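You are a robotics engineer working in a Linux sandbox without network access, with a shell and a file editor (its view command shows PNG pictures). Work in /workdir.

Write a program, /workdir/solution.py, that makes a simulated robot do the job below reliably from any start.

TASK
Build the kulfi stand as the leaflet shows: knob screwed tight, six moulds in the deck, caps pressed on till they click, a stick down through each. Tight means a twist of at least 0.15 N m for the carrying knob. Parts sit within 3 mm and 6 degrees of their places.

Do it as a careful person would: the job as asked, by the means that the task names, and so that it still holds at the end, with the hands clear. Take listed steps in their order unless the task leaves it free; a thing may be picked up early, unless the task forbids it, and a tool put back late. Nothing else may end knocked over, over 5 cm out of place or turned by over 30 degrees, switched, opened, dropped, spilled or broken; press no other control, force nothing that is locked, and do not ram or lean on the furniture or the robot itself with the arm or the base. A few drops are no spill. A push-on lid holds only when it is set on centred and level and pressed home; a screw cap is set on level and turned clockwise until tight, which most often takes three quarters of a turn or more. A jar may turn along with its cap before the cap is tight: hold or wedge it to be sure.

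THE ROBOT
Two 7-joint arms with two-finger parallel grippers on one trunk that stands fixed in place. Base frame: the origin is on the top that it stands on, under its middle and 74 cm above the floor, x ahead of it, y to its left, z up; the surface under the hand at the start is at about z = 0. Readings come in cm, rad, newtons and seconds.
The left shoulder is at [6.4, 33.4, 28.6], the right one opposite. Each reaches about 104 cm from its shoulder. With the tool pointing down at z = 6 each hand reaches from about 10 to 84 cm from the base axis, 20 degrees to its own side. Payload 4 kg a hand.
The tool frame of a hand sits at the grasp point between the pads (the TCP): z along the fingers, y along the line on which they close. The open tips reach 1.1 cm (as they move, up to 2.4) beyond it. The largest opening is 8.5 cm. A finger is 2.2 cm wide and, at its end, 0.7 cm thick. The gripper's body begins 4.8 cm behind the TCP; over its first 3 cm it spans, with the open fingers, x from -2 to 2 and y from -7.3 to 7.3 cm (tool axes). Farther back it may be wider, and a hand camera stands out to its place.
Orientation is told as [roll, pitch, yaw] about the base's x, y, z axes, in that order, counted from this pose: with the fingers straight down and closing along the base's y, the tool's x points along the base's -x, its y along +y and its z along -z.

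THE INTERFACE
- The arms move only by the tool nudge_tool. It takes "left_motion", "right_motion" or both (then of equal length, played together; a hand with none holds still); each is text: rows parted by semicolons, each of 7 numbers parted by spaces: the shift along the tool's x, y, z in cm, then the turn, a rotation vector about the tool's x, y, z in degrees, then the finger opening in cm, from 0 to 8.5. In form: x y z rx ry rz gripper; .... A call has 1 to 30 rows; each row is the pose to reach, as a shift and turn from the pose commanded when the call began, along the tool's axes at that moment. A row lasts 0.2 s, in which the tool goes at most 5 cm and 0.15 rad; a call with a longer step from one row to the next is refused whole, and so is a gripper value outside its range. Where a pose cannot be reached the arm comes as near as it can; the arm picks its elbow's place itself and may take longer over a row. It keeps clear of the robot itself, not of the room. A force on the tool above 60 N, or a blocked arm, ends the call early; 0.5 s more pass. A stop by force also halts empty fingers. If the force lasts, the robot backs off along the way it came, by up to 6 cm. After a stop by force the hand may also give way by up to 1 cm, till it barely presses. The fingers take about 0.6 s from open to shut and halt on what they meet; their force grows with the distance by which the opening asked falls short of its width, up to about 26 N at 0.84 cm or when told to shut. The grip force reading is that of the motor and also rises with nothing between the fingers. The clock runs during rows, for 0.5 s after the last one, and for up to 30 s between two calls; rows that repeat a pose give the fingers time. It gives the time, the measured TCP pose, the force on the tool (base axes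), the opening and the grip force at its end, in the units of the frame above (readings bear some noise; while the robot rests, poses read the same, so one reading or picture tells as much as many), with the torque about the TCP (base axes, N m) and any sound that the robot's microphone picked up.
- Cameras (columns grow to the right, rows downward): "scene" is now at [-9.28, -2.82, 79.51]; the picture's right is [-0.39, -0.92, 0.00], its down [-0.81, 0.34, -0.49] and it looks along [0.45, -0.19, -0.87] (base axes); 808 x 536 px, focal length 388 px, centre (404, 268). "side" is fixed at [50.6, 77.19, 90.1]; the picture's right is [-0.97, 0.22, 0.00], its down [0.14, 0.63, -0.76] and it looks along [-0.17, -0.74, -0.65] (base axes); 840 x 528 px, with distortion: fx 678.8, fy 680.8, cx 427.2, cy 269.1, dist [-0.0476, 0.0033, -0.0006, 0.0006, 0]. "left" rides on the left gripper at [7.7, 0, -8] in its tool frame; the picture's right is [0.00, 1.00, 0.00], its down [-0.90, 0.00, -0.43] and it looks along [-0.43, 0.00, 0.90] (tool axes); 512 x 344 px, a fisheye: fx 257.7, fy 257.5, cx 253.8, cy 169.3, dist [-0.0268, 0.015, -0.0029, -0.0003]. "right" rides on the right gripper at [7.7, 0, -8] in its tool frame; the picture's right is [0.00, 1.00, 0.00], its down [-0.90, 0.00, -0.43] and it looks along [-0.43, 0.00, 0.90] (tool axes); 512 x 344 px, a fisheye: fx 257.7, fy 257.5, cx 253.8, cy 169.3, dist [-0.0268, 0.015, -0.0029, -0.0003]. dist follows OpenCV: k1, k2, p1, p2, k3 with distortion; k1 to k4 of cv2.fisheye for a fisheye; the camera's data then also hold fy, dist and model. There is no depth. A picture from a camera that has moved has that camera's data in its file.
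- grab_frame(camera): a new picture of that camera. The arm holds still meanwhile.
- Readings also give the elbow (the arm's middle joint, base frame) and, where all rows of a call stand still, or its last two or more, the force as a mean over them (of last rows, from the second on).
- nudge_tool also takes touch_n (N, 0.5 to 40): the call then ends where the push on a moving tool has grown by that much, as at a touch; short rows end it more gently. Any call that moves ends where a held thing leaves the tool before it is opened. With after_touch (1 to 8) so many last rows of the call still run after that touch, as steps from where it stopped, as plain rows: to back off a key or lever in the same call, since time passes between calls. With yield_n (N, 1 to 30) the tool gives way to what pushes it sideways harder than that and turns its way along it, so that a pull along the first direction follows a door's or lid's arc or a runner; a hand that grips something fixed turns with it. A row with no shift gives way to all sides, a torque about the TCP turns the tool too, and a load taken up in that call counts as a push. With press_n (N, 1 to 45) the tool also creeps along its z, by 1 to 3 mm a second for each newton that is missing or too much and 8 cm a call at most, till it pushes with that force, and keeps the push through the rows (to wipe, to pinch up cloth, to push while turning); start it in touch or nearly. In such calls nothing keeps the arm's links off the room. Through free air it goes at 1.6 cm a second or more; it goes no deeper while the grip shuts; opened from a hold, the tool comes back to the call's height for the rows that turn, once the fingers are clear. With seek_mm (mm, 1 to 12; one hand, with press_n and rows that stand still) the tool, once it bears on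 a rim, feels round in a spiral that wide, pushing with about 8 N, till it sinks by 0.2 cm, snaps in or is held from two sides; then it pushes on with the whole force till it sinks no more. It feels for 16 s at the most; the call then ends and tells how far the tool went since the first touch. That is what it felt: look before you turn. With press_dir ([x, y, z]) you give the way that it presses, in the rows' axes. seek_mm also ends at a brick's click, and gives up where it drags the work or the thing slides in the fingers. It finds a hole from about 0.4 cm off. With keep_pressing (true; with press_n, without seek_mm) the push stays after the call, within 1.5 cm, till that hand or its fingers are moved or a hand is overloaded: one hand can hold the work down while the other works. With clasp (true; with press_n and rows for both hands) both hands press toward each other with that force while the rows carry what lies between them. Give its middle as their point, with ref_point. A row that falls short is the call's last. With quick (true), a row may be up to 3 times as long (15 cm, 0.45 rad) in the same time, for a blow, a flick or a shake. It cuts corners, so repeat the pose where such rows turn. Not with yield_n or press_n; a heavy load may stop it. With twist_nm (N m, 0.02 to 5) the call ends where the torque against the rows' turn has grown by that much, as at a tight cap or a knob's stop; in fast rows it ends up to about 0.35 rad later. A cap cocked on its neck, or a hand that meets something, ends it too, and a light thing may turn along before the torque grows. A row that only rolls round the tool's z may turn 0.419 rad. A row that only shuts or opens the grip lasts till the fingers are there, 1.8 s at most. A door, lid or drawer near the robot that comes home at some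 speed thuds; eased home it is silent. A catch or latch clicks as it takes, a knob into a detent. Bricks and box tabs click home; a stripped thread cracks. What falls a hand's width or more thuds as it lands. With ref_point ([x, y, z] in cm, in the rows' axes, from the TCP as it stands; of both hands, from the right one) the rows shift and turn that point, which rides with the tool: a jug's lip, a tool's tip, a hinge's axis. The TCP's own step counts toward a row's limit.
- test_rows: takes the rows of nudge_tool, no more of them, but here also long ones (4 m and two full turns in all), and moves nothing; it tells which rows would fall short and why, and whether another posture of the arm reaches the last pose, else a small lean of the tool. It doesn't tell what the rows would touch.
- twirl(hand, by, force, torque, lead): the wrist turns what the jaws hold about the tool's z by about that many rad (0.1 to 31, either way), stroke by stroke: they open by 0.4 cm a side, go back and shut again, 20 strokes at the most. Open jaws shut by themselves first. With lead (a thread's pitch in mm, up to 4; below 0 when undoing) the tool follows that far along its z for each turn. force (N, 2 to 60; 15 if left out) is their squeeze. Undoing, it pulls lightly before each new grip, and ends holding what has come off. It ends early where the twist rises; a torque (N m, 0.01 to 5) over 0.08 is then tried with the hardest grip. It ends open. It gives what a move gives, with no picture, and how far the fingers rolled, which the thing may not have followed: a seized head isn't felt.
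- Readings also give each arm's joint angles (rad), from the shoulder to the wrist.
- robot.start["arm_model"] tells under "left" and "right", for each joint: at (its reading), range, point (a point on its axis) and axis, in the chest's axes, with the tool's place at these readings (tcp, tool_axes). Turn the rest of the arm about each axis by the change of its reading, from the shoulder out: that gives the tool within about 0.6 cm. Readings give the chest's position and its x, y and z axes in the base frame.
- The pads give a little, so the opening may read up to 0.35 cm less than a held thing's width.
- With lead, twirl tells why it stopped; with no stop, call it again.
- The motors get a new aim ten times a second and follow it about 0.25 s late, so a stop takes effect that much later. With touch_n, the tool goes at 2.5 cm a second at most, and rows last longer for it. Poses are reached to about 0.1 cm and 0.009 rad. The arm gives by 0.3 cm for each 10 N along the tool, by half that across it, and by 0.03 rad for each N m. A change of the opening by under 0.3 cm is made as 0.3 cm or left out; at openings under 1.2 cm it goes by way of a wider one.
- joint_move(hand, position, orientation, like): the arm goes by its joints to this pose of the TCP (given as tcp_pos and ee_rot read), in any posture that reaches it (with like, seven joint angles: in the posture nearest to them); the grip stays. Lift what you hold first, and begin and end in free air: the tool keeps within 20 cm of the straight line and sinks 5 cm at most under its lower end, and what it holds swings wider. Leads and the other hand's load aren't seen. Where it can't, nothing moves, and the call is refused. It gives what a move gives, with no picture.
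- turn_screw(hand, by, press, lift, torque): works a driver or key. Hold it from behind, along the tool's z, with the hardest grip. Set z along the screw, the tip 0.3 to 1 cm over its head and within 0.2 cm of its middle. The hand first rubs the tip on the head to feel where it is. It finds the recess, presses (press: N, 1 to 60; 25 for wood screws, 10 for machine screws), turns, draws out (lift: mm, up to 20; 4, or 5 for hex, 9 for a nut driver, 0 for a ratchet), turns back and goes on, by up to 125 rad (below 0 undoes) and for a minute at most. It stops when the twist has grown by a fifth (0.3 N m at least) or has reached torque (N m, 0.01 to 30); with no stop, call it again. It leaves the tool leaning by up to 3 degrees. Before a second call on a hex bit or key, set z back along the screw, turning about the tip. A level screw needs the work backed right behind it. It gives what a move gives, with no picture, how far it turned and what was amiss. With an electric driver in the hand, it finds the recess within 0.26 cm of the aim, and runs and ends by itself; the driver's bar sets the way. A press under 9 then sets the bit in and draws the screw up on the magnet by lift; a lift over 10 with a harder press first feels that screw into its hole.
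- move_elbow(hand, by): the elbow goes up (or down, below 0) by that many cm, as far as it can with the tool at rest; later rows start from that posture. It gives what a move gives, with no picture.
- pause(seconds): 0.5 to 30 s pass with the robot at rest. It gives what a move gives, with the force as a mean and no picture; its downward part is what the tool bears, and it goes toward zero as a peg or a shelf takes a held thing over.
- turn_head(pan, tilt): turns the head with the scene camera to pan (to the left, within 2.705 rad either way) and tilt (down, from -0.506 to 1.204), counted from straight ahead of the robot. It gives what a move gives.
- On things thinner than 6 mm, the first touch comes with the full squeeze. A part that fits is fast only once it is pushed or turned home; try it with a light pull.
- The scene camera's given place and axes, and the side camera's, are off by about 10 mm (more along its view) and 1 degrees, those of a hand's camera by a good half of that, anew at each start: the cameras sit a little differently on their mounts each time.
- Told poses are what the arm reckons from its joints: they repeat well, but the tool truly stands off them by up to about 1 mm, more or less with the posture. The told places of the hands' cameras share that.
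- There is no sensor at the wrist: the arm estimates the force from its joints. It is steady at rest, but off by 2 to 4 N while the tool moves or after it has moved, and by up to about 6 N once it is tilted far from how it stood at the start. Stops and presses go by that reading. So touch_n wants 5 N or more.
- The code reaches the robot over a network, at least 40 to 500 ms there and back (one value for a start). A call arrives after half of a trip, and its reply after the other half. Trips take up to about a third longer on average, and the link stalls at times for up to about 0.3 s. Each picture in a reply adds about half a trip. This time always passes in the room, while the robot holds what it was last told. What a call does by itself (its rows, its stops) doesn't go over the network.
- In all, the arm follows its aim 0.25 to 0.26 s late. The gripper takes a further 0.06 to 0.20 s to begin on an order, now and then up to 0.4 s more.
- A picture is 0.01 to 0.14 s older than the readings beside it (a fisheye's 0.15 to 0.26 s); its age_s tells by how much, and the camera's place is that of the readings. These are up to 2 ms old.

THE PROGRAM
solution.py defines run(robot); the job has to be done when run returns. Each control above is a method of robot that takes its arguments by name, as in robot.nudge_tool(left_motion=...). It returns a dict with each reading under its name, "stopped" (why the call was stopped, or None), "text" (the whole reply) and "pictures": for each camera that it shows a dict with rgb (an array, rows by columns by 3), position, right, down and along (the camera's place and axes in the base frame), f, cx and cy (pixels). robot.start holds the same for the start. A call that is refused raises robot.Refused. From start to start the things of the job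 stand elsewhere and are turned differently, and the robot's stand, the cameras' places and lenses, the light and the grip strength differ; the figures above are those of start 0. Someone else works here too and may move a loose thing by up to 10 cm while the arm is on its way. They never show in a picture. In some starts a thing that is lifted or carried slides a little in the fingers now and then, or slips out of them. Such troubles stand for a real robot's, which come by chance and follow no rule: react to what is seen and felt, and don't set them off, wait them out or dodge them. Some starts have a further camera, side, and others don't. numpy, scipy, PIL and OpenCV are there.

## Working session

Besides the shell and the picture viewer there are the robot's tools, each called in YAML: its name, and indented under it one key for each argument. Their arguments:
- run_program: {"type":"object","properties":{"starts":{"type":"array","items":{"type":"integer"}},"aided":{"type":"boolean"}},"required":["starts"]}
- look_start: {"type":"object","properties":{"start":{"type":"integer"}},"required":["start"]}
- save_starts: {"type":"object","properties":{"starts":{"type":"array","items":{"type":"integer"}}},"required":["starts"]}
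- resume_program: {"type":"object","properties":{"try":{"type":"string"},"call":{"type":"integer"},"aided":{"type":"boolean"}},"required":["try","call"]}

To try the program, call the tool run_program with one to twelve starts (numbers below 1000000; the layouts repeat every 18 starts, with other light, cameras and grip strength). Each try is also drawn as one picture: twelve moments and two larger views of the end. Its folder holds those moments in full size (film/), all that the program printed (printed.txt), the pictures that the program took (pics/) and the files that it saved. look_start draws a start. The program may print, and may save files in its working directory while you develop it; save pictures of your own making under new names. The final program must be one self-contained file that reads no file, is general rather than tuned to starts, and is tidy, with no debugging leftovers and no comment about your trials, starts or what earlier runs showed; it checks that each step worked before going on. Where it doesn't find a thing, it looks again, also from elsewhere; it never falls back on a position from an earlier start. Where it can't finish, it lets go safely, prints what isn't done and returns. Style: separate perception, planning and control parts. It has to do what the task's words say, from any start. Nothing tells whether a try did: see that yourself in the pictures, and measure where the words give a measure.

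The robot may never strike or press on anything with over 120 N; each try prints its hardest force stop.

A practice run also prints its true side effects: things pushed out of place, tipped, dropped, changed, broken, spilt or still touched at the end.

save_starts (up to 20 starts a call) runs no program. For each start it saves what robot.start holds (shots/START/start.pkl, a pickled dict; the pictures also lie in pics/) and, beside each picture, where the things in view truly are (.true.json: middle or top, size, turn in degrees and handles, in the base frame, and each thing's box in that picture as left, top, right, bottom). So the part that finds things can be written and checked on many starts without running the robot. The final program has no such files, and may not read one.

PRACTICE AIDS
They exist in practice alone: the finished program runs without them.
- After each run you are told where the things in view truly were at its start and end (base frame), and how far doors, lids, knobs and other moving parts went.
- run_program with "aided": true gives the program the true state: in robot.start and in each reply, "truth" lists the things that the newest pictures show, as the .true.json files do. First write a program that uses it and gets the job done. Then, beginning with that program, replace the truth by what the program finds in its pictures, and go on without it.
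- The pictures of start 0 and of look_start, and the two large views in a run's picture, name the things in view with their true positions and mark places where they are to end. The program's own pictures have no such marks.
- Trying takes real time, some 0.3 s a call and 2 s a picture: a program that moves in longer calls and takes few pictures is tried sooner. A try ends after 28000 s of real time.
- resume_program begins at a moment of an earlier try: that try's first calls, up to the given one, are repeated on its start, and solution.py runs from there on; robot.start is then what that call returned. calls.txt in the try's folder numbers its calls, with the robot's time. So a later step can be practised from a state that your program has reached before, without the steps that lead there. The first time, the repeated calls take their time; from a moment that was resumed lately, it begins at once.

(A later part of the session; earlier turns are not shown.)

```bash
cd /workdir && cat src/e_plan.py
```

```text
# ======================================================================================
# Planning
# ======================================================================================

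SHOULDERS = {"right": np.array([6.0, -33.0, 28.58]), "left": np.array([6.0, 33.0, 28.58])}
INWARD = {"right": 1.0, "left": -1.0}
UPPER_ARM, FOREARM, HAND_LENGTH = 42.08, 31.43, 30.95
JOINT_LIMITS = np.array([2.6, 2.1, 3.0, 2.5, 2.6, 1.98, 2.8])

# The camera, the gripper's body and the wrist as balls: x, y, z in the tool frame and radius.
HAND_BALLS = np.array([(7.7, -1.0, -9.3, 2.7), (7.7, 1.0, -9.3, 2.7), (4.5, 0.0, -9.8, 3.0),
                       *((0.0, 0.0, z, 4.3) for z in (-11.0, -14.0, -17.0, -20.0)),
                       *((0.0, 0.0, z, 5.5) for z in (-24.0, -27.5, -31.0))])

# Poses round a shoulder: azimuth toward the other arm, radius, height, twist of the hand.
PARK = {"right": (-1.15, 30, 34, 0.0), "left": (-0.4, 30, 35, 0.0)}
SURVEYS = (
    (("left", ((0.0, 40, 32, 0.0), (0.3, 32, 26, -1.4), (0.7, 48, 32, 0.0), (0.8, 36, 26, 1.4), (1.05, 32, 30, 0.0))),
     ("right", ((-1.3, 36, 34, 0.0), (-0.73, 48, 32, 0.0), (-0.6, 36, 26, 1.4), (-0.1, 44, 32, 0.0),
                (0.15, 32, 26, -1.4), (0.6, 48, 32, 0.0), (0.75, 36, 26, 1.4), (1.0, 32, 30, 0.0)))),
    (("left", ((-0.2, 34, 28, -1.0), (0.2, 46, 30, 0.8), (0.6, 30, 28, 0.6), (1.0, 42, 28, -0.9))),
     ("right", ((-1.1, 46, 30, -0.8), (-1.0, 28, 28, 0.0), (-0.45, 50, 30, -1.4), (-0.3, 28, 28, 0.0),
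                (0.3, 44, 30, 1.0), (0.5, 28, 28, -0.3), (1.0, 42, 28, -0.9)))),
)


def joint_angles(hand, pose):
    """The arm's posture with the elbow straight over the line from shoulder to wrist."""
    wrist = pose.pos - HAND_LENGTH * pose.axes[:, 2] - SHOULDERS[hand]
    swing = np.arctan2(wrist[1], wrist[0])
    elbow = np.arccos(np.clip((wrist @ wrist - UPPER_ARM ** 2 - FOREARM ** 2) / (2 * UPPER_ARM * FOREARM), -1, 1))
    lift = np.arctan2(np.hypot(*wrist[:2]), wrist[2]) \
        - np.arctan2(FOREARM * np.sin(elbow), UPPER_ARM + FOREARM * np.cos(elbow))
    rest = Rotation.from_euler("ZY", [swing, lift + elbow]).as_matrix().T @ pose.axes @ np.diag([-1, -1, 1])
    roll = np.arctan2(rest[1, 2], rest[0, 2])
    rest = Rotation.from_euler("Z", -roll).as_matrix() @ rest
    bend, spin = np.arctan2(rest[0, 2], rest[2, 2]), np.arctan2(rest[1, 0], rest[1, 1])
    side = INWARD[hand]
    return np.array([side * swing, lift, 0.0, elbow, -side * roll, bend, -side * spin])


def reaches(hand, pose):
    """Whether the joints allow a pose, with the arm clear of the mast and of the other shoulder.

    A wrist that is nearly straight can't bend sideways without spinning round.
    """
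    angles = joint_angles(hand, pose)
    shoulder = SHOULDERS[hand][:2]
    arm = np.linspace(shoulder, (pose.pos - HAND_LENGTH * pose.axes[:, 2])[:2], 20)
    return angles[3] > 0.35 and np.all(abs(angles) < JOINT_LIMITS) and (angles[5] > 0.25 or abs(angles[4]) < 0.6) \
        and np.linalg.norm(arm - MAST, axis=1).min() > 10.5 and distance(arm[-1], shoulder * [1, -1]) > 16.0


def azimuth(hand, xy):
    return float(np.arctan2(*(xy[:2] - SHOULDERS[hand][:2])[::-1]))


def to_polar(hand, pose):
    """Azimuth, radius, height, twist and lean of a pose round a shoulder."""
    swing = azimuth(hand, pose.pos)
    return np.array([swing, distance(pose.pos, SHOULDERS[hand]), pose.pos[2], wrap(pose.heading - swing), pose.lean])


def from_polar(hand, polar):
    swing, radius, z, twist, lean = polar
    return Pose.pointing(at_height(SHOULDERS[hand][:2] + radius * unit(swing), z), swing + twist, lean)


def station(hand, swing, radius, z, twist):
    return from_polar(hand, (INWARD[hand] * swing, radius, z, INWARD[hand] * twist, 0.0))


def arc(hand, start, goal, bulge=0.0):
    """Poses from start to goal that swing round the shoulder, so the arm keeps its posture."""
    a, b = to_polar(hand, start), to_polar(hand, goal)
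    swing, radius, z, twist, lean = b - a
    length = np.linalg.norm([swing * (max(a[1], b[1]) + bulge), abs(radius) + np.pi * bulge, z])
    count = int(max(length / 4.0, np.hypot(swing + twist, lean) / 0.13, abs(swing) / 0.13)) + 1
    return [from_polar(hand, a + (b - a) * share + [0, bulge * np.sin(np.pi * share), 0, 0, 0])
            for share in np.arange(1, count + 1) / count]


def as_balls(points):
    return np.column_stack([points, np.zeros(len(points))])


@cache
def hand_balls(opening):
    """Points all over the fingers, closest together at their tips, and balls for the rest of the hand."""
    fingers = np.vstack([box_points(box, 0.8 + 0.1 * abs(box[0][2])) for box in finger_boxes(opening)])
    return np.vstack([as_balls(fingers), HAND_BALLS])


@dataclass
class Grip:
    """How a part sits in the hand: its foot and its axis in the tool frame."""
    kind: Kind
    foot: np.ndarray
    axis: np.ndarray
    width: float
    yaw: float

    @staticmethod
    def on(thing, pose, width):
        return Grip(thing.kind, pose.local(thing.point(0.0)), thing.axis @ pose.axes, width, thing.yaw - pose.heading)

    @staticmethod
    def usual(kind, lean=0.0):
        """The grip on an upright part. A leaning hand takes it near the lower corner of its pads."""
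        tip, aside = tip_reach(kind.width), 0.7 if lean else 0.0
        pose = Pose.pointing((kind.grip - tip + (1.1 - aside) * abs(np.sin(lean))) * UP, 0.0, lean)
        return Grip.on(Thing(kind, np.zeros(2)), pose.shifted(-pose.axes @ [aside, 0.0, tip]), kind.width)

    def shut(self):
        """The grip once the pads have brought the part into line between them."""
        return replace(self, foot=self.foot * [1, 0, 1], axis=normed(self.axis * [1, 0, 1]))

    @property
    def opening(self):
        return round(max(self.kind.opening, self.width + 1.7), 1)

    @property
    def lean(self):
        """The hand's lean at which the part is upright."""
        return float(np.arctan2(self.axis[0], -self.axis[2]))

    def lean_for(self, tilt):
        """The least lean of the hand that gives the part a tilt."""
        return min(wrap(self.lean + tilt), wrap(self.lean - tilt), key=abs)

    def part(self, pose=Pose(np.zeros(3), np.eye(3))):
        foot = pose.place(self.foot)
        return Thing(self.kind, foot[:2], pose.heading + self.yaw, foot[2], axis=pose.axes @ self.axis)

    def anchor(self, lean):
        """The point of the tool frame that lies under the part's middle, level with its lowest point."""
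        pose = Pose.pointing(np.zeros(3), 0.0, lean)
        part = self.part(pose)
        return pose.local(at_height(part.middle[:2], part.hull()[:, 2].min()))

    def balls(self):
        return np.vstack([hand_balls(round(self.width, 1)), as_balls(self.part().hull())])

    def pinches(self):
        """Whether the part would be in the way of the open hand."""
        hull = self.part().hull()
        return any(((hull > low) & (hull < high)).all(axis=1).any() for low, high in finger_boxes(self.opening))


class Obstacles:
    """The known parts and the trunk as upright drums, whatever isn't bare table as a steep hill, and a wall behind."""

    SLOPE, HILL_TOP = 2.5, 28.0

    def __init__(self, scene, ignored=()):
        self.ground = scene.ground
        self.drums = np.vstack([TRUNK] + [t.drums() for t in scene.things if t not in ignored])

    def gaps(self, pose, balls):
        """The least distance from some balls to the table, the hills, the wall and each drum near them."""
        points, radii = pose.place(balls[:, :3]), balls[:, 3]
        low, high = points.min(axis=0)[:2], points.max(axis=0)[:2]
        outside = np.maximum(low - self.drums[:, :2], self.drums[:, :2] - high).max(axis=1)
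        drums = self.drums[outside - self.drums[:, 2] < 8.0]
        aside = np.linalg.norm(points[:, None, :2] - drums[:, :2], axis=2) - drums[:, 2]
        above = points[:, 2:] - drums[:, 3]
        to_drums = np.hypot(np.maximum(aside, 0), np.maximum(above, 0)) + np.minimum(np.maximum(aside, above), 0)
        to_slope = (self.SLOPE * self.ground.room_at(points[:, :2]) + points[:, 2]) / np.hypot(self.SLOPE, 1)
        to_hills, to_wall = np.maximum(to_slope, points[:, 2] - self.HILL_TOP), self.ground.far_edge - 2.0 - points[:, 0]
        return (np.column_stack([points[:, 2], to_hills, to_wall, to_drums]) - radii[:, None]).min(axis=0)

    def crowding(self, pose, opening, least=0.3):
        """A cost for how near the open hand comes to things; infinite if it is nearer than least."""
        to_table, to_hills, *others = self.gaps(pose, hand_balls(opening))
        if min(to_table, to_hills + 1.3, *others) < least:
            return np.inf
        return (np.maximum(2.5 - np.array([to_hills, *others]), 0) ** 2).sum()


@dataclass
class Choice:
    cost: float
    hand: str
    pose: Pose
    grip: Grip


@dataclass
class Transfer:
    """How to fetch a part. With a stopover it is set down there to be gripped anew."""
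    cost: float
    thing: Thing
    grasp: Choice
    stopover: Choice = None


def cheapest(options):
    return min(filter(None, options), key=lambda option: option.cost, default=None)


class Planner:
    LEANS = (-0.2, -0.35, -0.5, -0.65)
    DETOUR = 4.0

    def __init__(self, scene):
        self.scene = scene
        self.refused = []

    def allows(self, hand, pose):
        """Whether the arm reaches a pose with its wrist clear of the wall."""
        return reaches(hand, pose) and pose.place([0, 0, -HAND_LENGTH])[0] < self.scene.ground.far_edge - 11.0

    def refuse(self, choice):
        self.refused.append(choice)

    def can_work(self, hand, pose, lift=12.0):
        """Whether a hand may go down to a pose and rise from it again."""
        return self.allows(hand, pose) and reaches(hand, pose.raised(lift)) and not any(
            c.hand == hand and distance(c.pose.pos, pose.pos) < 1.0 and np.linalg.norm(c.pose.turn_to(pose)) < 0.25
            for c in self.refused)

    def hold(self, hand, grip, xy, z, lean=None, twist=0.0, keen=False, ignored=()):
        """The roomiest pose that has a gripped part over xy with its lowest point at z, or None.

        Unless the hand's lean is given, the part is upright.
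        """
        below = [t for t in self.scene.things if distance(t.xy, xy) < 1.0]
        obstacles = Obstacles(self.scene, [*below, *ignored])
        lean = grip.lean if lean is None else lean
        anchor, choices = grip.anchor(lean), []
        for turn in np.arange(-3.0, 3.1, 0.2):
            pose = Pose.pointing(at_height(xy, z), azimuth(hand, xy) + turn, lean)
            pose = pose.shifted(-pose.axes @ anchor)
            if self.can_work(hand, pose, 17.0 if grip.kind is STICK else 12.0):
                cost = obstacles.crowding(pose, grip.opening) + 0.1 * turn ** 2 + 3 * abs(lean)
                choices.append(Choice(cost + (20 if keen else 0.15) * abs(turn - twist), hand, pose, grip))
        return cheapest(choice for choice in choices if choice.cost < np.inf)

    def placers(self, kind, site):
        return [hand for hand in HANDS if self.hold(hand, Grip.usual(kind), site, HOME[kind])]

    def transfer(self, things, site, hand_at_work):
        """The easiest way to bring one of some like, upright things to a site on the stand."""
        kind = things[0].kind
        placers = self.placers(kind, site)

        def toll(hand, *places):
            stretch = max(distance(xy, SHOULDERS[hand]) for xy in places)
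            return max(stretch - 58, 0) + 3 * (hand != hand_at_work) + 2 * (hand != "right")

        plans = []
        for thing, hand in product(things, placers):
            grasp = self.hold(hand, Grip.usual(kind), thing.xy, thing.foot)
            if grasp:
                cost = grasp.cost + toll(hand, thing.xy, site) + 0.02 * distance(thing.xy, site)
                plans.append(Transfer(cost, thing, grasp))
        if kind not in (DECK, STICK) and all(plan.cost > self.DETOUR for plan in plans):
            for thing, hand in product(things, HANDS):
                grasp = cheapest(self.hold(hand, Grip.usual(kind, lean), thing.xy, thing.foot) for lean in (0, *self.LEANS))
                if grasp and (grasp.pose.lean < -0.1 or hand not in placers or toll(hand, site) > 6):
                    for down in islice(self.stopovers(thing, grasp, site), 1):
                        cost = self.DETOUR + grasp.cost + down.cost + toll(hand, thing.xy)
                        plans.append(Transfer(cost, thing, grasp, down))
        return cheapest(plans)

    def stopovers(self, thing, grasp, site, lean=None):
        """Poses that set a grasped thing down on a bare spot from which it can be brought to the site, best first."""
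        hand, kind, upright = grasp.hand, thing.kind, lean is None
        placers = self.placers(kind, site) or [hand]
        placer = min(placers, key=lambda other: distance(site, SHOULDERS[other]) + 10 * (other != hand))
        spots = self.scene.ground.xy[::3, ::3].reshape(-1, 2)
        room = np.min([self.scene.ground.room_at(spots) - 2] +
                      [t.gap_to(spots) for t in self.scene.things if t is not thing], axis=0)
        room -= kind.radius if upright else max(kind.radius, kind.length / 2)
        cost = 0.03 * (np.linalg.norm(spots - thing.xy, axis=1) + np.linalg.norm(spots - site, axis=1)) \
            + 0.3 * np.maximum(7 - room, 0) ** 2
        spans = {other: np.linalg.norm(spots - SHOULDERS[other][:2], axis=1) for other in HANDS}
        usable = np.flatnonzero((room > 2.0) & (abs(spans[placer] - 43) < 14) & (spans[hand] < 60))
        twist = to_polar(hand, grasp.pose)[3]
        for i in sorted(usable, key=lambda i: cost[i])[:25]:
            down = self.hold(hand, grasp.grip, spots[i], 0.0 if upright else 0.5, lean, twist, ignored=[thing])
            if down and self.hold(placer, Grip.usual(kind), spots[i], 0.0, ignored=[thing]) \
                    and self.route(hand, grasp.pose.raised(3.0), down.pose.raised(3.0), grasp.grip.balls(), [thing]):
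                yield down

    def route(self, hand, start, goal, balls, ignored=()):
        """Up, round the shoulder and down again, as low as leaves room for the hand's balls; or None."""
        obstacles = Obstacles(self.scene, ignored)
        best, best_gap = None, 0.0
        levelling = (False, True) if max(abs(start.lean), abs(goal.lean)) > 0.1 else (False,)
        heights = np.arange(min(start.pos[2], goal.pos[2]), 44.0, 1.5)
        for level, bulge, cruise in product(levelling, (0.0, 5.0, 10.0), heights):
            rise, fall = (pose.at(z=max(pose.pos[2], cruise)) for pose in (start, goal))
            across = arc(hand, rise.levelled(), fall.levelled(), bulge) if level else arc(hand, rise, fall, bulge)
            if level:
                across = rise.line_to(rise.levelled()) + across + fall.levelled().line_to(fall)
            gap = 2.5
            for pose in [rise] + across:
                gap = min(gap, obstacles.gaps(pose, balls).min())
                if gap <= best_gap:
                    break
            if gap > best_gap and all(self.allows(hand, pose) for pose in across[2:]):
                best, best_gap = start.line_to(rise) + across + fall.line_to(goal, 3.0), gap + 0.3
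            if best_gap > 2.5:
                break
        return best

    def way(self, hand, start, goal, balls):
        """The route to a goal or, if there is none, two routes that meet out in the open; or None."""
        if direct := self.route(hand, start, goal, balls):
            return direct
        for hub in (station(hand, swing, 40, 32, 0.0) for swing in (0.4, -0.5)):
            legs = self.route(hand, start, hub, balls), self.route(hand, hub, goal, balls)
            if all(legs):
                return legs[0] + legs[1]
        return None

    def lookout(self, hand, xy, z, twist, back=0.0):
        """The pose over a place, or back from it on the camera's side, if that is in reach and has room."""
        heading = azimuth(hand, xy) + twist
        pose = Pose.pointing(at_height(xy + back * unit(heading), z), heading)
        return pose if self.allows(hand, pose) and Obstacles(self.scene).gaps(pose, hand_balls(8.5)).min() > 1.5 else None

    def lookouts(self, hand, xy, spots):
        return list(filter(None, (self.lookout(hand, xy, *spot) for spot in spots)))

    def round_trip(self, hand, xy):
        """Poses from which the camera sees a place from all sides."""
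        sides = [self.lookouts(hand, xy, [(z, twist, back) for back in (9.0, 3.0, -5.0) for z in (20.0, 26.0, 32.0)])[:1]
                 for twist in (-2.3, -1.15, 0.0, 1.15, 2.3)]
        return [pose for side in sides for pose in side]


class Rescuer:
    """Plans how to get a fallen part upright again."""

    HEIGHTS = {MOULD: (5.0, 6.5, 3.0), CAP: (0.5, 1.6), STICK: (12.4, 11.2, 9.0, 6.8)}
    RESTING = {MOULD: 1.46, CAP: np.pi, STICK: np.pi / 2}
    BITES = (1.3, 0.8, 0.45, 0.22)
    TOPPLES = 1.05   # a cap that is let go with less tilt than this falls upright

    def __init__(self, planner):
        self.planner, self.scene = planner, planner.scene

    def grasps(self, thing, ignored=()):
        """The ways to grip a fallen part across its axis, easiest first."""
        kind, grasps = thing.kind, []
        obstacles = Obstacles(self.scene, [thing, *ignored])
        tip = thing.point(kind.length)
        ends = [thing, Thing(kind, tip[:2], foot=tip[2], axis=-thing.axis)] if kind is STICK else [thing]
        headings = np.arctan2(thing.axis[1], thing.axis[0]) + np.arange(16) * np.pi / 8
        headings = headings[abs(unit(headings + np.pi / 2) @ thing.axis[:2]) < 0.25]
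        leans = (-0.5, -0.25, 0.0, 0.25, 0.5, 0.75, *([1.25] if kind is CAP else []))
        for part, height, heading, lean in product(ends, self.HEIGHTS[kind], headings, leans):
            width = 2 * (kind.radius_at(height) if height < kind.length else kind.tiers[-1][0])
            pose = Pose.pointing(part.point(height), heading, lean)
            corner = 1.1 * abs(np.sin(lean))
            pose = pose.shifted((corner - tip_reach(width)) * pose.axes[:, 2] + corner * (1 + np.cos(lean)) * UP)
            hands = [hand for hand in HANDS if self.planner.can_work(hand, pose)]
            for bite in self.BITES if hands else ():
                grip = Grip.on(part, pose.raised(-bite), width)
                cost = obstacles.crowding(pose.raised(-bite), grip.opening, 0.02)
                if cost < np.inf and not grip.pinches():
                    cost = 0.3 * cost + 3 * abs(lean) - 2 * bite + 0.5 * self.HEIGHTS[kind].index(height)
                    grasps += [Choice(cost + 0.03 * distance(pose.pos, SHOULDERS[hand]), hand, pose.raised(-bite), grip.shut())
                               for hand in hands]
                    break
        return sorted(grasps, key=lambda grasp: grasp.cost + 2 * abs(grasp.grip.lean))

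    def righting(self, thing, grasps, site):
        """A grasp with which a stick can go straight into its cap, or another part be stood on the table."""
        tried = set()
        for grasp in grasps:
            hand, grip = grasp.hand, grasp.grip
            lean = float(np.clip(grip.lean, -0.85, 1.65))
            if thing.kind is STICK:
                home = self.planner.hold(hand, grip, site, HOME[STICK], ignored=[thing])
                if home and home.pose.place([0, 0, 2.0])[2] > ENTRY[STICK] + 1.4 and self.planner.route(
                        hand, grasp.pose.raised(3.0), home.pose.raised(16.5), grip.balls(), [thing]):
                    return Transfer(grasp.cost, thing, grasp)
            elif abs(grip.lean - lean) < (self.TOPPLES if thing.kind is CAP else 0.01) and (hand, round(lean, 1)) not in tried:
                tried.add((hand, round(lean, 1)))
                for down in self.planner.stopovers(thing, grasp, site, None if lean == grip.lean else lean):
                    return Transfer(grasp.cost, thing, grasp, down)
        return None

    def layings(self, thing, grasp, site):
        """Poses that put a grasped part on the table without righting it."""
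        lean = grasp.grip.lean_for(self.RESTING.get(thing.kind, 0.0))
        yield from self.planner.stopovers(thing, grasp, site, float(np.clip(lean, -0.6, 1.0)))

    def plan(self, thing, site):
        """Rights the part if that can be done from where it lies; if not, lays it where it can. None if neither works."""
        grasps = self.grasps(thing)
        if plan := self.righting(thing, grasps, site):
            return plan
        for grasp in sorted(grasps, key=lambda grasp: grasp.cost)[:3]:
            for down in islice(self.layings(thing, grasp, site), 0, None, 3):
                laid = grasp.grip.part(down.pose.raised(-0.5))
                if self.righting(laid, self.grasps(laid, [thing]), site):
                    return Transfer(grasp.cost, thing, grasp, down)
        return None
```

```bash
cd /workdir && cat src/f_control.py src/z_dev.py src/z_force.txt
```

```text
# ======================================================================================
# Control
# ======================================================================================

POINTING_DOWN = np.diag([-1.0, 1.0, -1.0])


class Lost(Trouble):
    """A part is no longer where it should be; thing tells where it was last."""

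    def __init__(self, thing, how):
        super().__init__(f"the {thing.kind.name} {how}")
        self.thing = thing


class Arm:
    """One arm: its last readings, the pose that it was last told, and its grip on what it holds."""

    def __init__(self, robot, hand):
        self.robot, self.hand, self.eye = robot, hand, Eye()
        self.load, self.slid = None, False
        self.note(robot.start)
        self.aim, self.opening = self.pose, min(self.width, 8.5)

    def order(self, tool, **arguments):
        try:
            return getattr(self.robot, tool)(**arguments)
        except self.robot.Refused as refusal:
            raise Trouble(f"{tool} was refused: {refusal}") from refusal

    def note(self, reply):
        self.reply = reply
        turn = Rotation.from_euler("xyz", self.reading("ee_rot")).as_matrix()
        self.pose = Pose(self.reading("tcp_pos"), turn @ POINTING_DOWN)
        self.width = float(self.reading("width"))

    def reading(self, name):
        return np.array(self.reply[f"{self.hand}_{name}"], float)

    @property
    def foot(self):
        """Where the foot of the held part is."""
        return self.pose.place(self.load.foot)

    def carried(self):
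        """The held part where it is now."""
        return self.load.part(self.pose)

    def balls(self):
        return self.load.balls() if self.load else hand_balls(self.opening)

    def rows(self, poses):
        rows = [(*self.aim.local(pose.pos), *np.degrees(self.aim.turn_to(pose)), self.opening) for pose in poses]
        return {f"{self.hand}_motion": "; ".join(" ".join(f"{v:.4f}" for v in row) for row in rows)}

    def can_follow(self, poses):
        sparse = poses[::-(len(poses) // 24 + 1)][::-1]
        return "fall short" not in self.order("test_rows", **self.rows(sparse))["text"]

    def play(self, poses, **options):
        """One call of rows. Tells whether it was stopped."""
        self.note(self.order("nudge_tool", **self.rows(poses), **options))
        stopped = bool(self.reply["stopped"])
        close = np.linalg.norm(self.pose.pos - poses[-1].pos) < 0.2 \
            and np.linalg.norm(self.pose.turn_to(poses[-1])) < 0.02
        self.aim = poses[-1].toward(self.pose, 0.5) if close and not stopped else self.pose
        if self.load and self.width < 0.6 * self.load.width - 0.1:
            thing, self.load = self.carried(), None
            raise Lost(thing, "has slipped out of the fingers")
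        return stopped

    def follow(self, poses):
        """Goes through free air and comes to rest."""
        poses = poses + poses[-1:]
        for chunk in np.array_split(np.arange(len(poses)), -(-len(poses) // 20)):
            stopped = self.play([poses[i] for i in chunk])
            if stopped or np.linalg.norm(self.pose.pos - poses[chunk[-1]].pos) > 1.0:
                raise Trouble(f"the {self.hand} hand didn't get where it was sent")

    def go(self, pose, step=3.0):
        self.follow(self.aim.line_to(pose, step))

    def rise(self, by):
        self.play(self.aim.line_to(self.aim.raised(by), 2.0))

    def straighten(self, pose):
        """Rises, then goes by the joints to a high pose in the posture that the planner reckons with."""
        self.rise(max(36.0 - self.pose.pos[2], 0.5))
        orientation = Rotation.from_matrix(pose.axes @ POINTING_DOWN).as_euler("xyz")
        self.note(self.order("joint_move", hand=self.hand, position=pose.pos.tolist(), orientation=orientation.tolist(),
                             like=joint_angles(self.hand, pose).tolist()))
        self.aim = self.pose

    def is_twisted(self):
        """Whether the arm has got into another posture than the planner reckons with."""
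        return abs(self.reading("joint angles") - joint_angles(self.hand, self.pose)).max() > 2.0

    def lift_elbow(self):
        """Brings the elbow back over the line from shoulder to wrist if it has swung aside."""
        sag = SHOULDERS[self.hand][2] + UPPER_ARM * np.cos(joint_angles(self.hand, self.pose)[1]) - self.reading("elbow")[2]
        if sag > 1.5:
            self.note(self.order("move_elbow", hand=self.hand, by=float(sag)))
            self.aim = self.pose

    def centre(self, xy, tolerance):
        """Shifts sideways till the held part is over xy."""
        for _ in range(3):
            error = xy - self.foot[:2]
            if np.linalg.norm(error) < tolerance:
                break
            self.play(self.aim.line_to(self.aim.shifted([*error, 0.0])))

    def lower(self, by, force=6.0):
        """Goes down gently. Tells whether it has met something."""
        return self.play(self.aim.line_to(self.aim.raised(-by), max(0.3, by / 28)), touch_n=force)

    def press(self, force):
        """Pushes down and eases off again. Tells whether a snap was heard."""
        at_rest = self.reading("force")[2]
        self.play([self.aim] * 8, press_n=force)
        heard = any(word in self.reply["text"].partition("heard")[2] for word in ("snap", "click"))
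        for _ in range(3):
            push = self.reading("force")[2] - at_rest
            if push > 1.0:
                self.play([self.aim.raised(min(0.03 * push + 0.05, 1.0))] * 2)
        return heard

    def roll(self, angle, sink, step, **options):
        """Turns about the tool's axis, going down by sink meanwhile. Tells how far it has turned."""
        start = self.aim
        count = int(np.ceil(abs(angle) / step))
        poses = [Pose(start.place([0, 0, sink * share]), start.axes @ Rotation.from_rotvec([0, 0, angle * share]).as_matrix())
                 for share in np.arange(1, count + 1) / count]
        if not self.play(poses, **options):
            return angle
        return angle / 2 + wrap(start.turn_to(self.pose)[2] - angle / 2)

    def set_fingers(self, opening):
        self.opening = opening
        self.play([self.aim] * 2)

    def seize(self, thing, width, slack=0.3):
        """Shuts the fingers on a thing. Tells whether they hold something of about that width."""
        self.set_fingers(0.0)
        if abs(self.width - width) > slack:
            return False
        self.load, self.slid = Grip.on(thing, self.pose, width).shut(), False
        return True

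    def release(self):
        """Opens the fingers. Returns the part as it is left."""
        thing, opening, self.load = self.carried(), self.load.opening, None
        self.set_fingers(opening)
        return thing

    def look(self):
        """Takes a picture. A held part is measured in it and then left out of it."""
        picture = self.order("grab_frame", camera=self.hand)["pictures"][self.hand]
        view = View(picture, self.eye, self.pose, self.width)
        if self.load:
            held = self.carried()
            if held.kind is not STICK:
                fit = held.seen_in(view)
                self.slid = not fit or distance(fit.xy, held.xy) > 0.22
                if not self.slid:
                    held.take([fit])
                    self.load = Grip.on(held, self.pose, self.load.width)
            view.hide(held.hull())
        return view


# ---------------- development only
import sys as _sys, traceback as _tb, pickle as _pk
_LOG = open("log.txt", "w")
_JOB = []
def log(*a):
    print(*a, file=_LOG, flush=True)
def _r(v, n=2):
    return np.round(np.asarray(v, float), n).tolist()
def _stack():
    f, names = _sys._getframe(2), []
    while f:
        if f.f_code.co_name not in ("run", "attempt", "<module>", "play", "<listcomp>", "<genexpr>", "wrapper") and f.f_code.co_filename == _stack.__code__.co_filename:
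            names.append(f.f_code.co_name)
        f = f.f_back
    return ">".join(names[::-1])
class Spy:
    def __init__(self, robot):
        self._robot, self.start, self.Refused, self.n = robot, robot.start, robot.Refused, 0
    def __getattr__(self, name):
        def wrapper(**kw):
            self.n += 1
            where = _stack()
            try:
                o = getattr(self._robot, name)(**kw)
            except self.Refused as e:
                log(self.n, where, "REFUSED", name, e); raise
            h = "left" if "left_motion" in kw or "left" in (kw.get("hand"), kw.get("camera")) else "right"
            opts = {k: v for k, v in kw.items() if not k.endswith("motion") and k not in ("camera", "hand", "like", "orientation", "position")}
            if name == "test_rows":
                log(self.n, where, "test:", o["text"][:300].replace("\n", " ")); return o
            if name == "grab_frame":
                log(self.n, where, "PIC", h); return o
            heard = [l for l in o["text"].split("\n") if "heard" in l]
            tr = ""
            p = np.array(o[h + "_tcp_pos"])
            near = [t for t in o.get("truth", []) if np.hypot(*(p[:2] - t["centre"][:2])) < 2.5]
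            if near:
                tr = " T " + "; ".join("%s %s z%s y%s t%s" % (t["name"][-5:], t["centre"][:2], t["foot_top_z"][0], t["yaw"], t["tilt"]) for t in near[-3:])
            if "search" in where or "left the tool" in str(o["stopped"]):
                tr += " ALL " + "; ".join("%s %s z%s y%s t%s" % (t["name"][-5:], t["centre"][:2], t["foot_top_z"], t["yaw"], t["tilt"]) for t in o.get("truth", []) if t["tilt"] > 4)
            q = o[h + "_joint angles"]
            log(self.n, "%.0fs" % o["time"], where, h[0], _r(p), "F", _r(o[h + "_force"], 0), "Mz %.2f" % o[h + "_moment"][2], "w", o[h + "_width"],
                "q3 %.1f q7 %.1f e%.0f" % (q[2], q[6], o[h + "_elbow"][2]), opts or "", ("STOP " + o["stopped"][:100]) if o["stopped"] else "", *heard, tr)
            return o
        return wrapper
def _trace(cls, name, say):
    f = getattr(cls, name)
    def wrapper(self, *a, **k):
        r = f(self, *a, **k)
        text = say(self, r, *a)
        if text: log("   #", name, text)
        return r
    setattr(cls, name, wrapper)
def _fit(f):
    return "None" if not f else "%s yaw %.3f g %.2f sup %.2f seen %.2f" % (_r(f.xy), f.yaw, f.growth, f.support, f.seen)
def _seen(self, r, view, *a):
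    return "%s at %s z%.2f: %s" % (self.kind.name, _r(self.xy), self.foot, _fit(r) if r else "NOT " + _fit(fit_outline(view, self.kind, self.xy, self.foot, self.yaw, .4)))
_trace(Thing, "seen_in", _seen)
_trace(Scene, "find_again", lambda s, r, t, v: "%s %s %s" % (t.kind.name, r, _r(t.xy)))
_trace(Scene, "chart", lambda s, r, v: "; ".join("%s %s %.2f" % (t.kind.name, _r(t.xy, 1), t.merit) for t in s.things if t.kind is not STICK))
_trace(Scene, "calibrate", lambda s, r, v, g: " ".join(str(_r(np.r_[e.mount[:3], np.degrees(e.mount[3:])])) for e in dict.fromkeys(x.lens.eye for x in v)))
_trace(Arm, "look", lambda s, r: s.load and "foot %s%s" % (_r(s.load.foot), " SLID" if s.slid else ""))
def _th(t):
    return t and "%s mid %s axis %s%s%s" % (t.kind.name, _r(t.middle), _r(t.axis), " astray" * t.astray, " built" * t.built)
def _plan(s, r, *a):
    return "NONE" if not r else "%s cost %.1f %s at %s twist %.1f lean %.2f griplean %.2f foot %s stop %s" % (_th(r.thing), r.cost, r.grasp.hand, _r(r.grasp.pose.pos), *to_polar(r.grasp.hand, r.grasp.pose)[3:], r.grasp.grip.lean, _r(r.grasp.grip.foot), r.stopover and (_r(r.stopover.pose.pos), _r(r.stopover.pose.lean)))
_trace(Planner, "transfer", _plan)
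_trace(Rescuer, "plan", _plan)
_trace(Scene, "recognise", lambda s, r, *a: str(_th(r)))
_trace(Scene, "track", lambda s, r, *a: str(_th(r)))
_trace(Trail, "follow", lambda s, r, *a: "None" if r is None else "score %.2f %s %s" % (r[0], _r(r[1]), _r(r[2])))
#FORCE
def run(robot):
    import builtins
    plain = builtins.print
    def both(*a, **k):
        plain(*a, **k)
        if "file" not in k: plain("!!", *a, file=_LOG, flush=True)
    globals()["print"] = both
    try:
        Job(Spy(robot)).run()
    except Exception:
        log(_tb.format_exc()); print("DEV CRASH", _tb.format_exc()[-150:])

import collections as _c
_GONE, _PICKS, _DOOM = _c.Counter(), _c.Counter(), []
_RNG = np.random.default_rng()
_play, _pick, _work = Arm.play, Job.pick, Job.work
def _pick2(self, thing, grasp):
    ok = _pick(self, thing, grasp)
    if ok and not thing.astray:
        _PICKS[thing.kind.name] += 1
        if _PICKS[thing.kind.name] in _WHEN.get(thing.kind.name, ()):
            _DOOM.append(int(_RNG.integers(0, 8)))
    return ok
def _play2(self, poses, **o):
    if _DOOM and self.load:
        n = _DOOM.pop()
        if n:
            _play(self, poses[:n], **o)
        thing, self.opening, self.load = self.carried(), self.load.width + 0.7, None
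        _play(self, poses[n:n + 3] or [self.aim] * 3)
        self.set_fingers(0.0)
        log("   # DROP", _th(thing))
        raise Lost(thing, "DROP")
    return _play(self, poses, **o)
Scene.loose = lambda s, k: [t for t in s.things if t.kind is k and not t.built and not hasattr(t, "given_up")]
Scene.missing = lambda s: [k for k in (*s.SOUGHT, STICK) if len(s.loose(k) + s.built(k)) < k.count - _GONE[k]]
def _undone2(self):
    n = lambda k: len(self.scene.built(k))
    need = {DECK: 1, KNOB: 1, MOULD: 6 - _GONE[MOULD]}
    need[CAP] = min(need[MOULD], 6 - _GONE[CAP]); need[STICK] = min(need[CAP], 6 - _GONE[STICK])
    return [k for k in need if n(k) < need[k]]
def _work2(self):
    while True:
        try:
            return _work(self)
        except Hopeless as e:
            k = self.undone()[0]
            print("GIVE UP", k.name, e)
            if k.count == 1 or sum(_GONE.values()) > 5: raise
            if self.arm.load:
                self.withdraw()
            _GONE[k] += 1; self.lost = None
            for t in self.scene.loose(k):
                if t.astray: t.given_up = True
Job.pick, Arm.play, Job.undone, Job.work = _pick2, _play2, _undone2, _work2
```

```bash
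cd /workdir && cat src/g_job.py
```

```text
# ======================================================================================
# The job
# ======================================================================================

def search_pattern(step):
    """Offsets at which to try a fit: the middle, then two rings round it."""
    inner, outer = unit(np.array([0, 3, 1, 4, 2, 5]) * np.pi / 3), unit(np.arange(12) * np.pi / 6)
    return np.vstack([np.zeros((1, 2)), step * inner, 2 * step * outer])


class Job:
    ATTEMPTS = 8
    SEARCH_STEP = {DECK: 0.13, KNOB: 0.13, MOULD: 0.4, CAP: 0.12, STICK: 0.35}
    STROKE, PITCH = 4.4, 0.125

    def __init__(self, robot):
        self.arms = {hand: Arm(robot, hand) for hand in HANDS}
        self.arm = self.arms["right"]
        self.acquainted = set()
        self.scene = Scene()
        self.planner = Planner(self.scene)
        self.rescuer = Rescuer(self.planner)
        self.lost = None

    # ---- the steps of the leaflet

    def undone(self):
        """The kinds of parts that are still to be fitted, in the leaflet's order."""
        return [kind for kind in (DECK, KNOB, MOULD, CAP, STICK) if len(self.scene.built(kind)) < kind.count]

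    def next_step(self):
        if not self.scene.things:
            return self.begin
        if self.lost:
            return self.search
        steps = {DECK: self.fit_deck, KNOB: self.fit_knob, MOULD: self.fit_mould, CAP: self.fit_cap, STICK: self.fit_stick}
        return next((steps[kind] for kind in self.undone()), None)

    def begin(self):
        for hand in ("left", "right"):
            self.arms[hand].opening = 8.5
            self.arms[hand].straighten(station(hand, *PARK[hand]))
        self.scene.groups += self.survey()

    def fit_deck(self):
        base = self.stand()
        if not self.arm.load:
            self.take_over(self.plan(DECK, base.xy).grasp.hand, base.xy)
            self.inspect(base)
        if self.fetch(DECK, base.xy):
            self.insert(base, lambda: base.xy)
            deck = self.let_go(base.xy, None)
            deck.riders.append(base)
            base.built = True
            self.inspect(deck)

    def fit_knob(self):
        deck = self.stand()
        if self.fetch(KNOB, deck.xy):
            self.insert(deck, lambda: deck.xy)
            self.screw()
            self.let_go(deck.xy, deck)
            self.arm.lift_elbow()
            self.inspect(deck)

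    def fit_mould(self):
        deck = self.stand()
        if self.fetch(MOULD, deck.free_holes()[0]):
            self.insert(deck, lambda: deck.free_holes()[0])
            self.check(self.let_go(deck.free_holes()[0], deck))

    def fit_cap(self):
        mould = self.easiest_site(MOULD)
        if self.fetch(CAP, mould.xy):
            self.insert(mould, lambda: mould.xy)
            if not any(self.arm.press(force) for force in (24, 30, 36)):
                raise Trouble("the cap didn't click")
            self.let_go(self.arm.foot[:2], mould)

    def fit_stick(self):
        cap = self.easiest_site(CAP)
        if self.fetch(STICK, cap.xy):
            self.insert(cap, lambda: cap.xy)
            self.check(self.let_go(cap.xy, cap))

    def stand(self):
        return (self.scene.built(DECK) or self.scene.loose(BASE))[0]

    def easiest_site(self, kind):
        """A fitted part that still lacks its next one. The farthest go first, so that the last is easy to get at."""
        return max((t for t in self.scene.built(kind) if not t.riders), key=lambda t: round(t.xy[0]))

    # ---- getting about

    def travel(self, pose):
        arm = self.arm
        way = self.planner.way(arm.hand, arm.aim, pose, arm.balls())
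        if way is None:
            raise Trouble(f"there is no free way for the {arm.hand} hand")
        arm.follow(way)

    def park(self):
        self.travel(station(self.arm.hand, *PARK[self.arm.hand]))

    def change_to(self, hand):
        if hand != self.arm.hand:
            self.park()
            self.arm = self.arms[hand]

    def take_over(self, hand, xy):
        """Makes a hand the one at work. The first time, its camera is calibrated over xy."""
        self.change_to(hand)
        if hand not in self.acquainted:
            self.arm.opening = 8.5
            spots = ((27, 1.0), (19, 2.1), (19, 0.0), (19, -2.1), (27, -1.0))
            self.scene.refine([self.look_from(pose) for pose in self.planner.lookouts(hand, xy, spots)])
            self.acquainted.add(hand)

    # ---- looking

    def look_from(self, pose):
        self.travel(pose)
        return self.arm.look()

    def survey(self):
        """Looks over the whole table; if a part is missing, from further places, and for fallen parts."""
        views = []
        for tour in SURVEYS:
            for hand, stations in tour:
                self.change_to(hand)
                self.arm.opening = 8.5
                if views == [] and self.scene.things:
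                    self.park()
                for place in stations:
                    self.arm.follow(arc(hand, self.arm.aim, station(hand, *place)))
                    views.append(self.arm.look())
            sightings = self.scene.chart(views)
            if not self.scene.missing():
                return sightings
        for kind in self.scene.missing():
            places = [self.stand().xy] if self.scene.built(DECK) else []
            while kind in self.scene.missing():
                fallen = self.scene.track(kind, views)
                if not (fallen and self.seek(kind, fallen.middle[:2]) or places and self.seek(kind, places.pop())):
                    raise Hopeless(f"a {kind.name} can't be found")
        return sightings

    def search(self):
        """Looks for a lost part where it was last, then on the whole table."""
        found = self.seek(self.lost.kind, self.lost.middle[:2])
        self.lost = None
        if not found:
            self.survey()

    def seek(self, kind, xy):
        """Looks from all sides for a missing part near xy, however it lies. Tells whether it has been found."""
        for _ in range(3):
            trips = {hand: self.planner.round_trip(hand, xy) for hand in HANDS}
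            self.take_over(max(HANDS, key=lambda hand: len(trips[hand]) + 1.5 * (hand == self.arm.hand)), xy)
            self.arm.opening = 8.5
            views = [self.look_from(pose) for pose in trips[self.arm.hand]]
            if self.scene.recognise(kind, views):
                return True
            fallen = self.scene.track(kind, views, xy, 28.0)
            if fallen is None:
                break
            if distance(fallen.middle, xy) < 7.0:
                self.scene.add(fallen)
                return True
            xy = fallen.middle[:2]
        return False

    def measure(self, thing, view):
        """Takes a thing's place from a view. Tells whether it was found."""
        self.scene.refresh(view)
        return self.scene.confirm(thing, view) or self.scene.find_again(thing, view)

    def inspect(self, thing):
        """Looks at a thing from above, and from other sides if it isn't found."""
        twist = np.clip(to_polar(self.arm.hand, self.arm.aim)[3], -1.0, 1.0)
        for pose in self.planner.lookouts(self.arm.hand, thing.xy, ((19, twist), (27, 0.0), (29, 1.6), (29, -1.6))):
            if self.measure(thing, self.look_from(pose)):
                return
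        if thing.built or self.arm.load:
            raise Trouble(f"the {thing.kind.name} can't be seen")
        if thing.kind.grip:
            self.lose(thing, "isn't where it was")
        self.survey()
        raise Trouble(f"the {thing.kind.name} wasn't where it had been")

    def check(self, thing):
        """Makes sure that a part that has just been let go sits in its place."""
        others = self.planner.lookouts(self.arm.hand, thing.xy, ((23, 0.0), (25, 1.6), (25, -1.6)))
        views = chain([self.arm.look()], map(self.look_from, others))
        if not any(self.scene.confirm(thing, view) for view in views):
            self.lose(thing, "isn't in its place")

    def lose(self, thing, how):
        self.scene.remove(thing)
        raise Lost(thing, how)

    # ---- fetching

    def plan(self, kind, site):
        """A fallen part comes first, if it can be got at."""
        if not self.scene.loose(kind):
            self.survey()
            raise Trouble(f"a {kind.name} was missing")
        things = self.scene.loose(kind)
        for thing in things:
            if thing.astray and (plan := self.rescuer.plan(thing, site)):
                return plan
        things = [thing for thing in things if not thing.astray]
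        if things and (plan := self.planner.transfer(things, site, self.arm.hand)):
            return plan
        raise Hopeless(f"no hand can get at a {kind.name}")

    def fetch(self, kind, site):
        """Picks a part of a kind up. Tells whether it is now in a grip in which it can go to the site."""
        if not self.arm.load:
            plan = self.plan(kind, site)
            self.take_over(plan.grasp.hand, plan.thing.xy if plan.stopover else site)
            if self.pick(plan.thing, plan.grasp) and plan.stopover:
                self.set_down(plan.stopover.pose, steady=not plan.thing.astray)
        return bool(self.arm.load)

    def pick(self, thing, grasp):
        """Tells whether the thing is in the hand; if it has moved, the grasp has to be planned anew."""
        arm, kind, planned_at, pose = self.arm, thing.kind, thing.xy, grasp.pose
        arm.opening = grasp.grip.opening
        way = self.planner.way(arm.hand, arm.aim, pose.raised(12.0), arm.balls())
        if way is None or not arm.can_follow(way + [pose]):
            self.planner.refuse(grasp)
            return False
        arm.follow(way)
        arm.lift_elbow()
        if thing.astray:
            arm.go(pose.raised(5.0))
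        for height in () if thing.astray else (4.0, 2.5):
            guide = self.scene.loose(BLOCK)[0] if kind is STICK else thing
            if not self.measure(guide, arm.look()):
                self.inspect(guide)
                return False
            if distance(planned_at, thing.xy) > 0.6:
                return False
            pose = grasp.pose.shifted([*(thing.xy - planned_at), 0.0])
            arm.go(pose.raised(height))
        arm.lower(arm.pose.pos[2] - pose.pos[2] + 0.15 * thing.astray)
        part, slack = (grasp.grip.part(pose), 0.3 + 0.1 * grasp.grip.width) if thing.astray else (thing, 0.3)
        if arm.pose.pos[2] > pose.pos[2] + 0.4 or not arm.seize(part, grasp.grip.width, slack):
            arm.set_fingers(grasp.grip.opening)
            arm.rise(6.0)
            self.lose(thing, "couldn't be gripped")
        self.scene.remove(thing)
        arm.rise(6.5 if kind is STICK and not thing.astray else 3.0)
        return True

    def set_down(self, pose, steady):
        """Puts the held part on the table. Unless it is sure to stand there, it will be looked for."""
        arm = self.arm
        self.travel(pose.raised(3.0))
        arm.lower(arm.pose.pos[2] - pose.pos[2] + 0.3)
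        thing = arm.release()
        if steady:
            self.scene.add(Thing(thing.kind, thing.xy, thing.yaw))
        else:
            self.lost = thing
        arm.rise(6.0)

    def put_aside(self):
        """Stands the held part on the table, or lays it there if it is a stick, to be gripped anew."""
        arm, site = self.arm, self.stand().xy
        arm.rise(4.0)
        thing, grasp = arm.carried(), Choice(0.0, arm.hand, arm.aim, arm.load)
        spots = self.planner.stopovers(thing, grasp, site) if thing.kind is not STICK else ()
        down = next(chain(spots, self.rescuer.layings(thing, grasp, site)), None)
        if down:
            self.set_down(down.pose, steady=False)

    # ---- fitting

    def insert(self, guide, site):
        """Brings the held part to a site, which goes with the guide, and lowers it in till it stands."""
        arm, kind = self.arm, self.arm.load.kind
        self.sight(guide, site)
        deep = kind in (MOULD, STICK)
        inside = HOME[kind] + 2.5 if deep else HOME[kind] + 1.5 if kind is DECK else ENTRY[kind] - 0.25
        step, hover = self.SEARCH_STEP[kind], ENTRY[kind] + (2.5 if deep else 0.7)
        for offset in search_pattern(step)[:deep if arm.slid else None]:
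            arm.go(arm.aim.shifted(at_height(site() + offset, hover) - arm.foot))
            arm.centre(site() + offset, step / 2)
            met = arm.lower(arm.foot[2] - HOME[kind] + 0.6)
            if met and HOME[kind] + 1.5 < arm.foot[2] < ENTRY[kind] - 1.0:
                met = arm.lower(arm.foot[2] - HOME[kind] + 0.6, 8.0)
            if not met:
                arm.rise(hover - arm.foot[2])
                break
            if arm.foot[2] < inside:
                return
            hover = max(arm.foot[2], ENTRY[kind]) + 0.7
            arm.rise(hover - arm.foot[2])
        why = "has slid in the fingers" if arm.slid else "didn't go in"
        self.put_aside()
        raise Trouble(f"the {kind.name} {why}")

    def sight(self, guide, site):
        """Measures the guide, looking past the held part, and ends high over the site."""
        arm, kind = self.arm, self.arm.load.kind
        twist = self.STROKE / 2 if kind is KNOB else 0.0 if kind is DECK else to_polar(arm.hand, arm.aim)[3]
        for _ in range(3):
            planned_at = site()
            choice = self.planner.hold(arm.hand, arm.load, planned_at, HOME[kind], None, twist, kind in (KNOB, DECK))
            if choice is None:
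                self.put_aside()
                raise Trouble(f"the {arm.hand} hand can't reach the stand")
            tallest = max(t.foot + t.kind.height for t in self.scene.things if t.built or t.kind is BASE)
            above = choice.pose.raised(tallest + 2.7 - HOME[kind])
            aside = [0.0, 19.0 * -INWARD[arm.hand], -5.0] if kind is DECK else [-5.0, 0.0, 0.0]
            if abs(above.lean) > 0.3 or not self.measure(guide, self.look_from(above.shifted(above.axes @ aside))):
                self.inspect(guide)
            if distance(planned_at, site()) < 1.0:
                self.travel(above.shifted([*(site() - planned_at), 0.0]))
                if arm.slid:
                    arm.look()
                return
        raise Trouble("the stand doesn't keep its place")

    def screw(self):
        """Turns the knob clockwise, stroke by stroke, till the twist has stopped two strokes running."""
        arm, turned_in, stops = self.arm, 0.0, 0
        while turned_in < 60.0:
            start = arm.aim
            step = 0.2 if turned_in < 30.0 else 0.15
            angle = arm.roll(self.STROKE, self.STROKE * self.PITCH / (2 * np.pi), step, twist_nm=2 * TIGHT)
            turned_in += angle
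            stops = stops + 1 if angle < (0.6 if stops else self.STROKE) else int(angle < self.STROKE)
            if stops == 2:
                return
            knob = arm.release()
            arm.roll(-angle, 0.0, 0.2)
            arm.go(start.at(z=arm.pose.pos[2]))
            if not arm.seize(knob, KNOB.width):
                raise Lost(knob, "has come off")
        raise Trouble("the knob doesn't get tight")

    def let_go(self, xy, onto):
        held = self.arm.release()
        thing = self.scene.add(Thing(held.kind, np.array(xy), held.yaw, HOME[held.kind], built=True), onto)
        self.arm.rise(6.0)
        return thing

    # ---- the whole

    def work(self):
        """Takes step after step, and after a setback tries again from where things then are."""
        setbacks = idle = 0
        while step := self.next_step():
            fitted = sum(thing.built for thing in self.scene.things)
            try:
                if setbacks and self.arm.is_twisted():
                    self.arm.straighten(station(self.arm.hand, *PARK[self.arm.hand]))
                step()
            except Trouble as trouble:
                print(f"Setback: {trouble}.")
                self.lost = trouble.thing if isinstance(trouble, Lost) else self.lost
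                setbacks += 1
                self.back_off()
            idle += 1
            if sum(thing.built for thing in self.scene.things) > fitted:
                setbacks = idle = 0
            if setbacks > self.ATTEMPTS or idle > 5 * self.ATTEMPTS:
                raise Hopeless("the same step fails again and again")

    def back_off(self):
        try:
            self.arm.rise(float(np.clip(36.0 - self.arm.pose.pos[2], 0.5, 5.0)))
        except Lost as lost:
            self.lost = lost.thing

    def withdraw(self):
        """Puts down what is still held and takes the hand away from the work."""
        arm = self.arm
        with suppress(Trouble):
            if arm.load:
                self.put_aside()
        with suppress(Trouble):
            if arm.load:
                arm.lower(arm.carried().hull()[:, 2].min() + 0.5)
                arm.release()
        try:
            self.park()
        except Trouble:
            with suppress(Trouble):
                arm.rise(max(32.0 - arm.pose.pos[2], 0.5))

    def run(self):
        try:
            self.work()
            print("The kulfi stand is built.")
        except (Hopeless, Trouble) as reason:
            lacking = (f"{kind.count - len(self.scene.built(kind))} x {kind.name}" for kind in self.undone())
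            print(f"Stopped: {reason}. Not fitted: {', '.join(lacking)}.")
        self.withdraw()


def run(robot):
    Job(robot).run()
```

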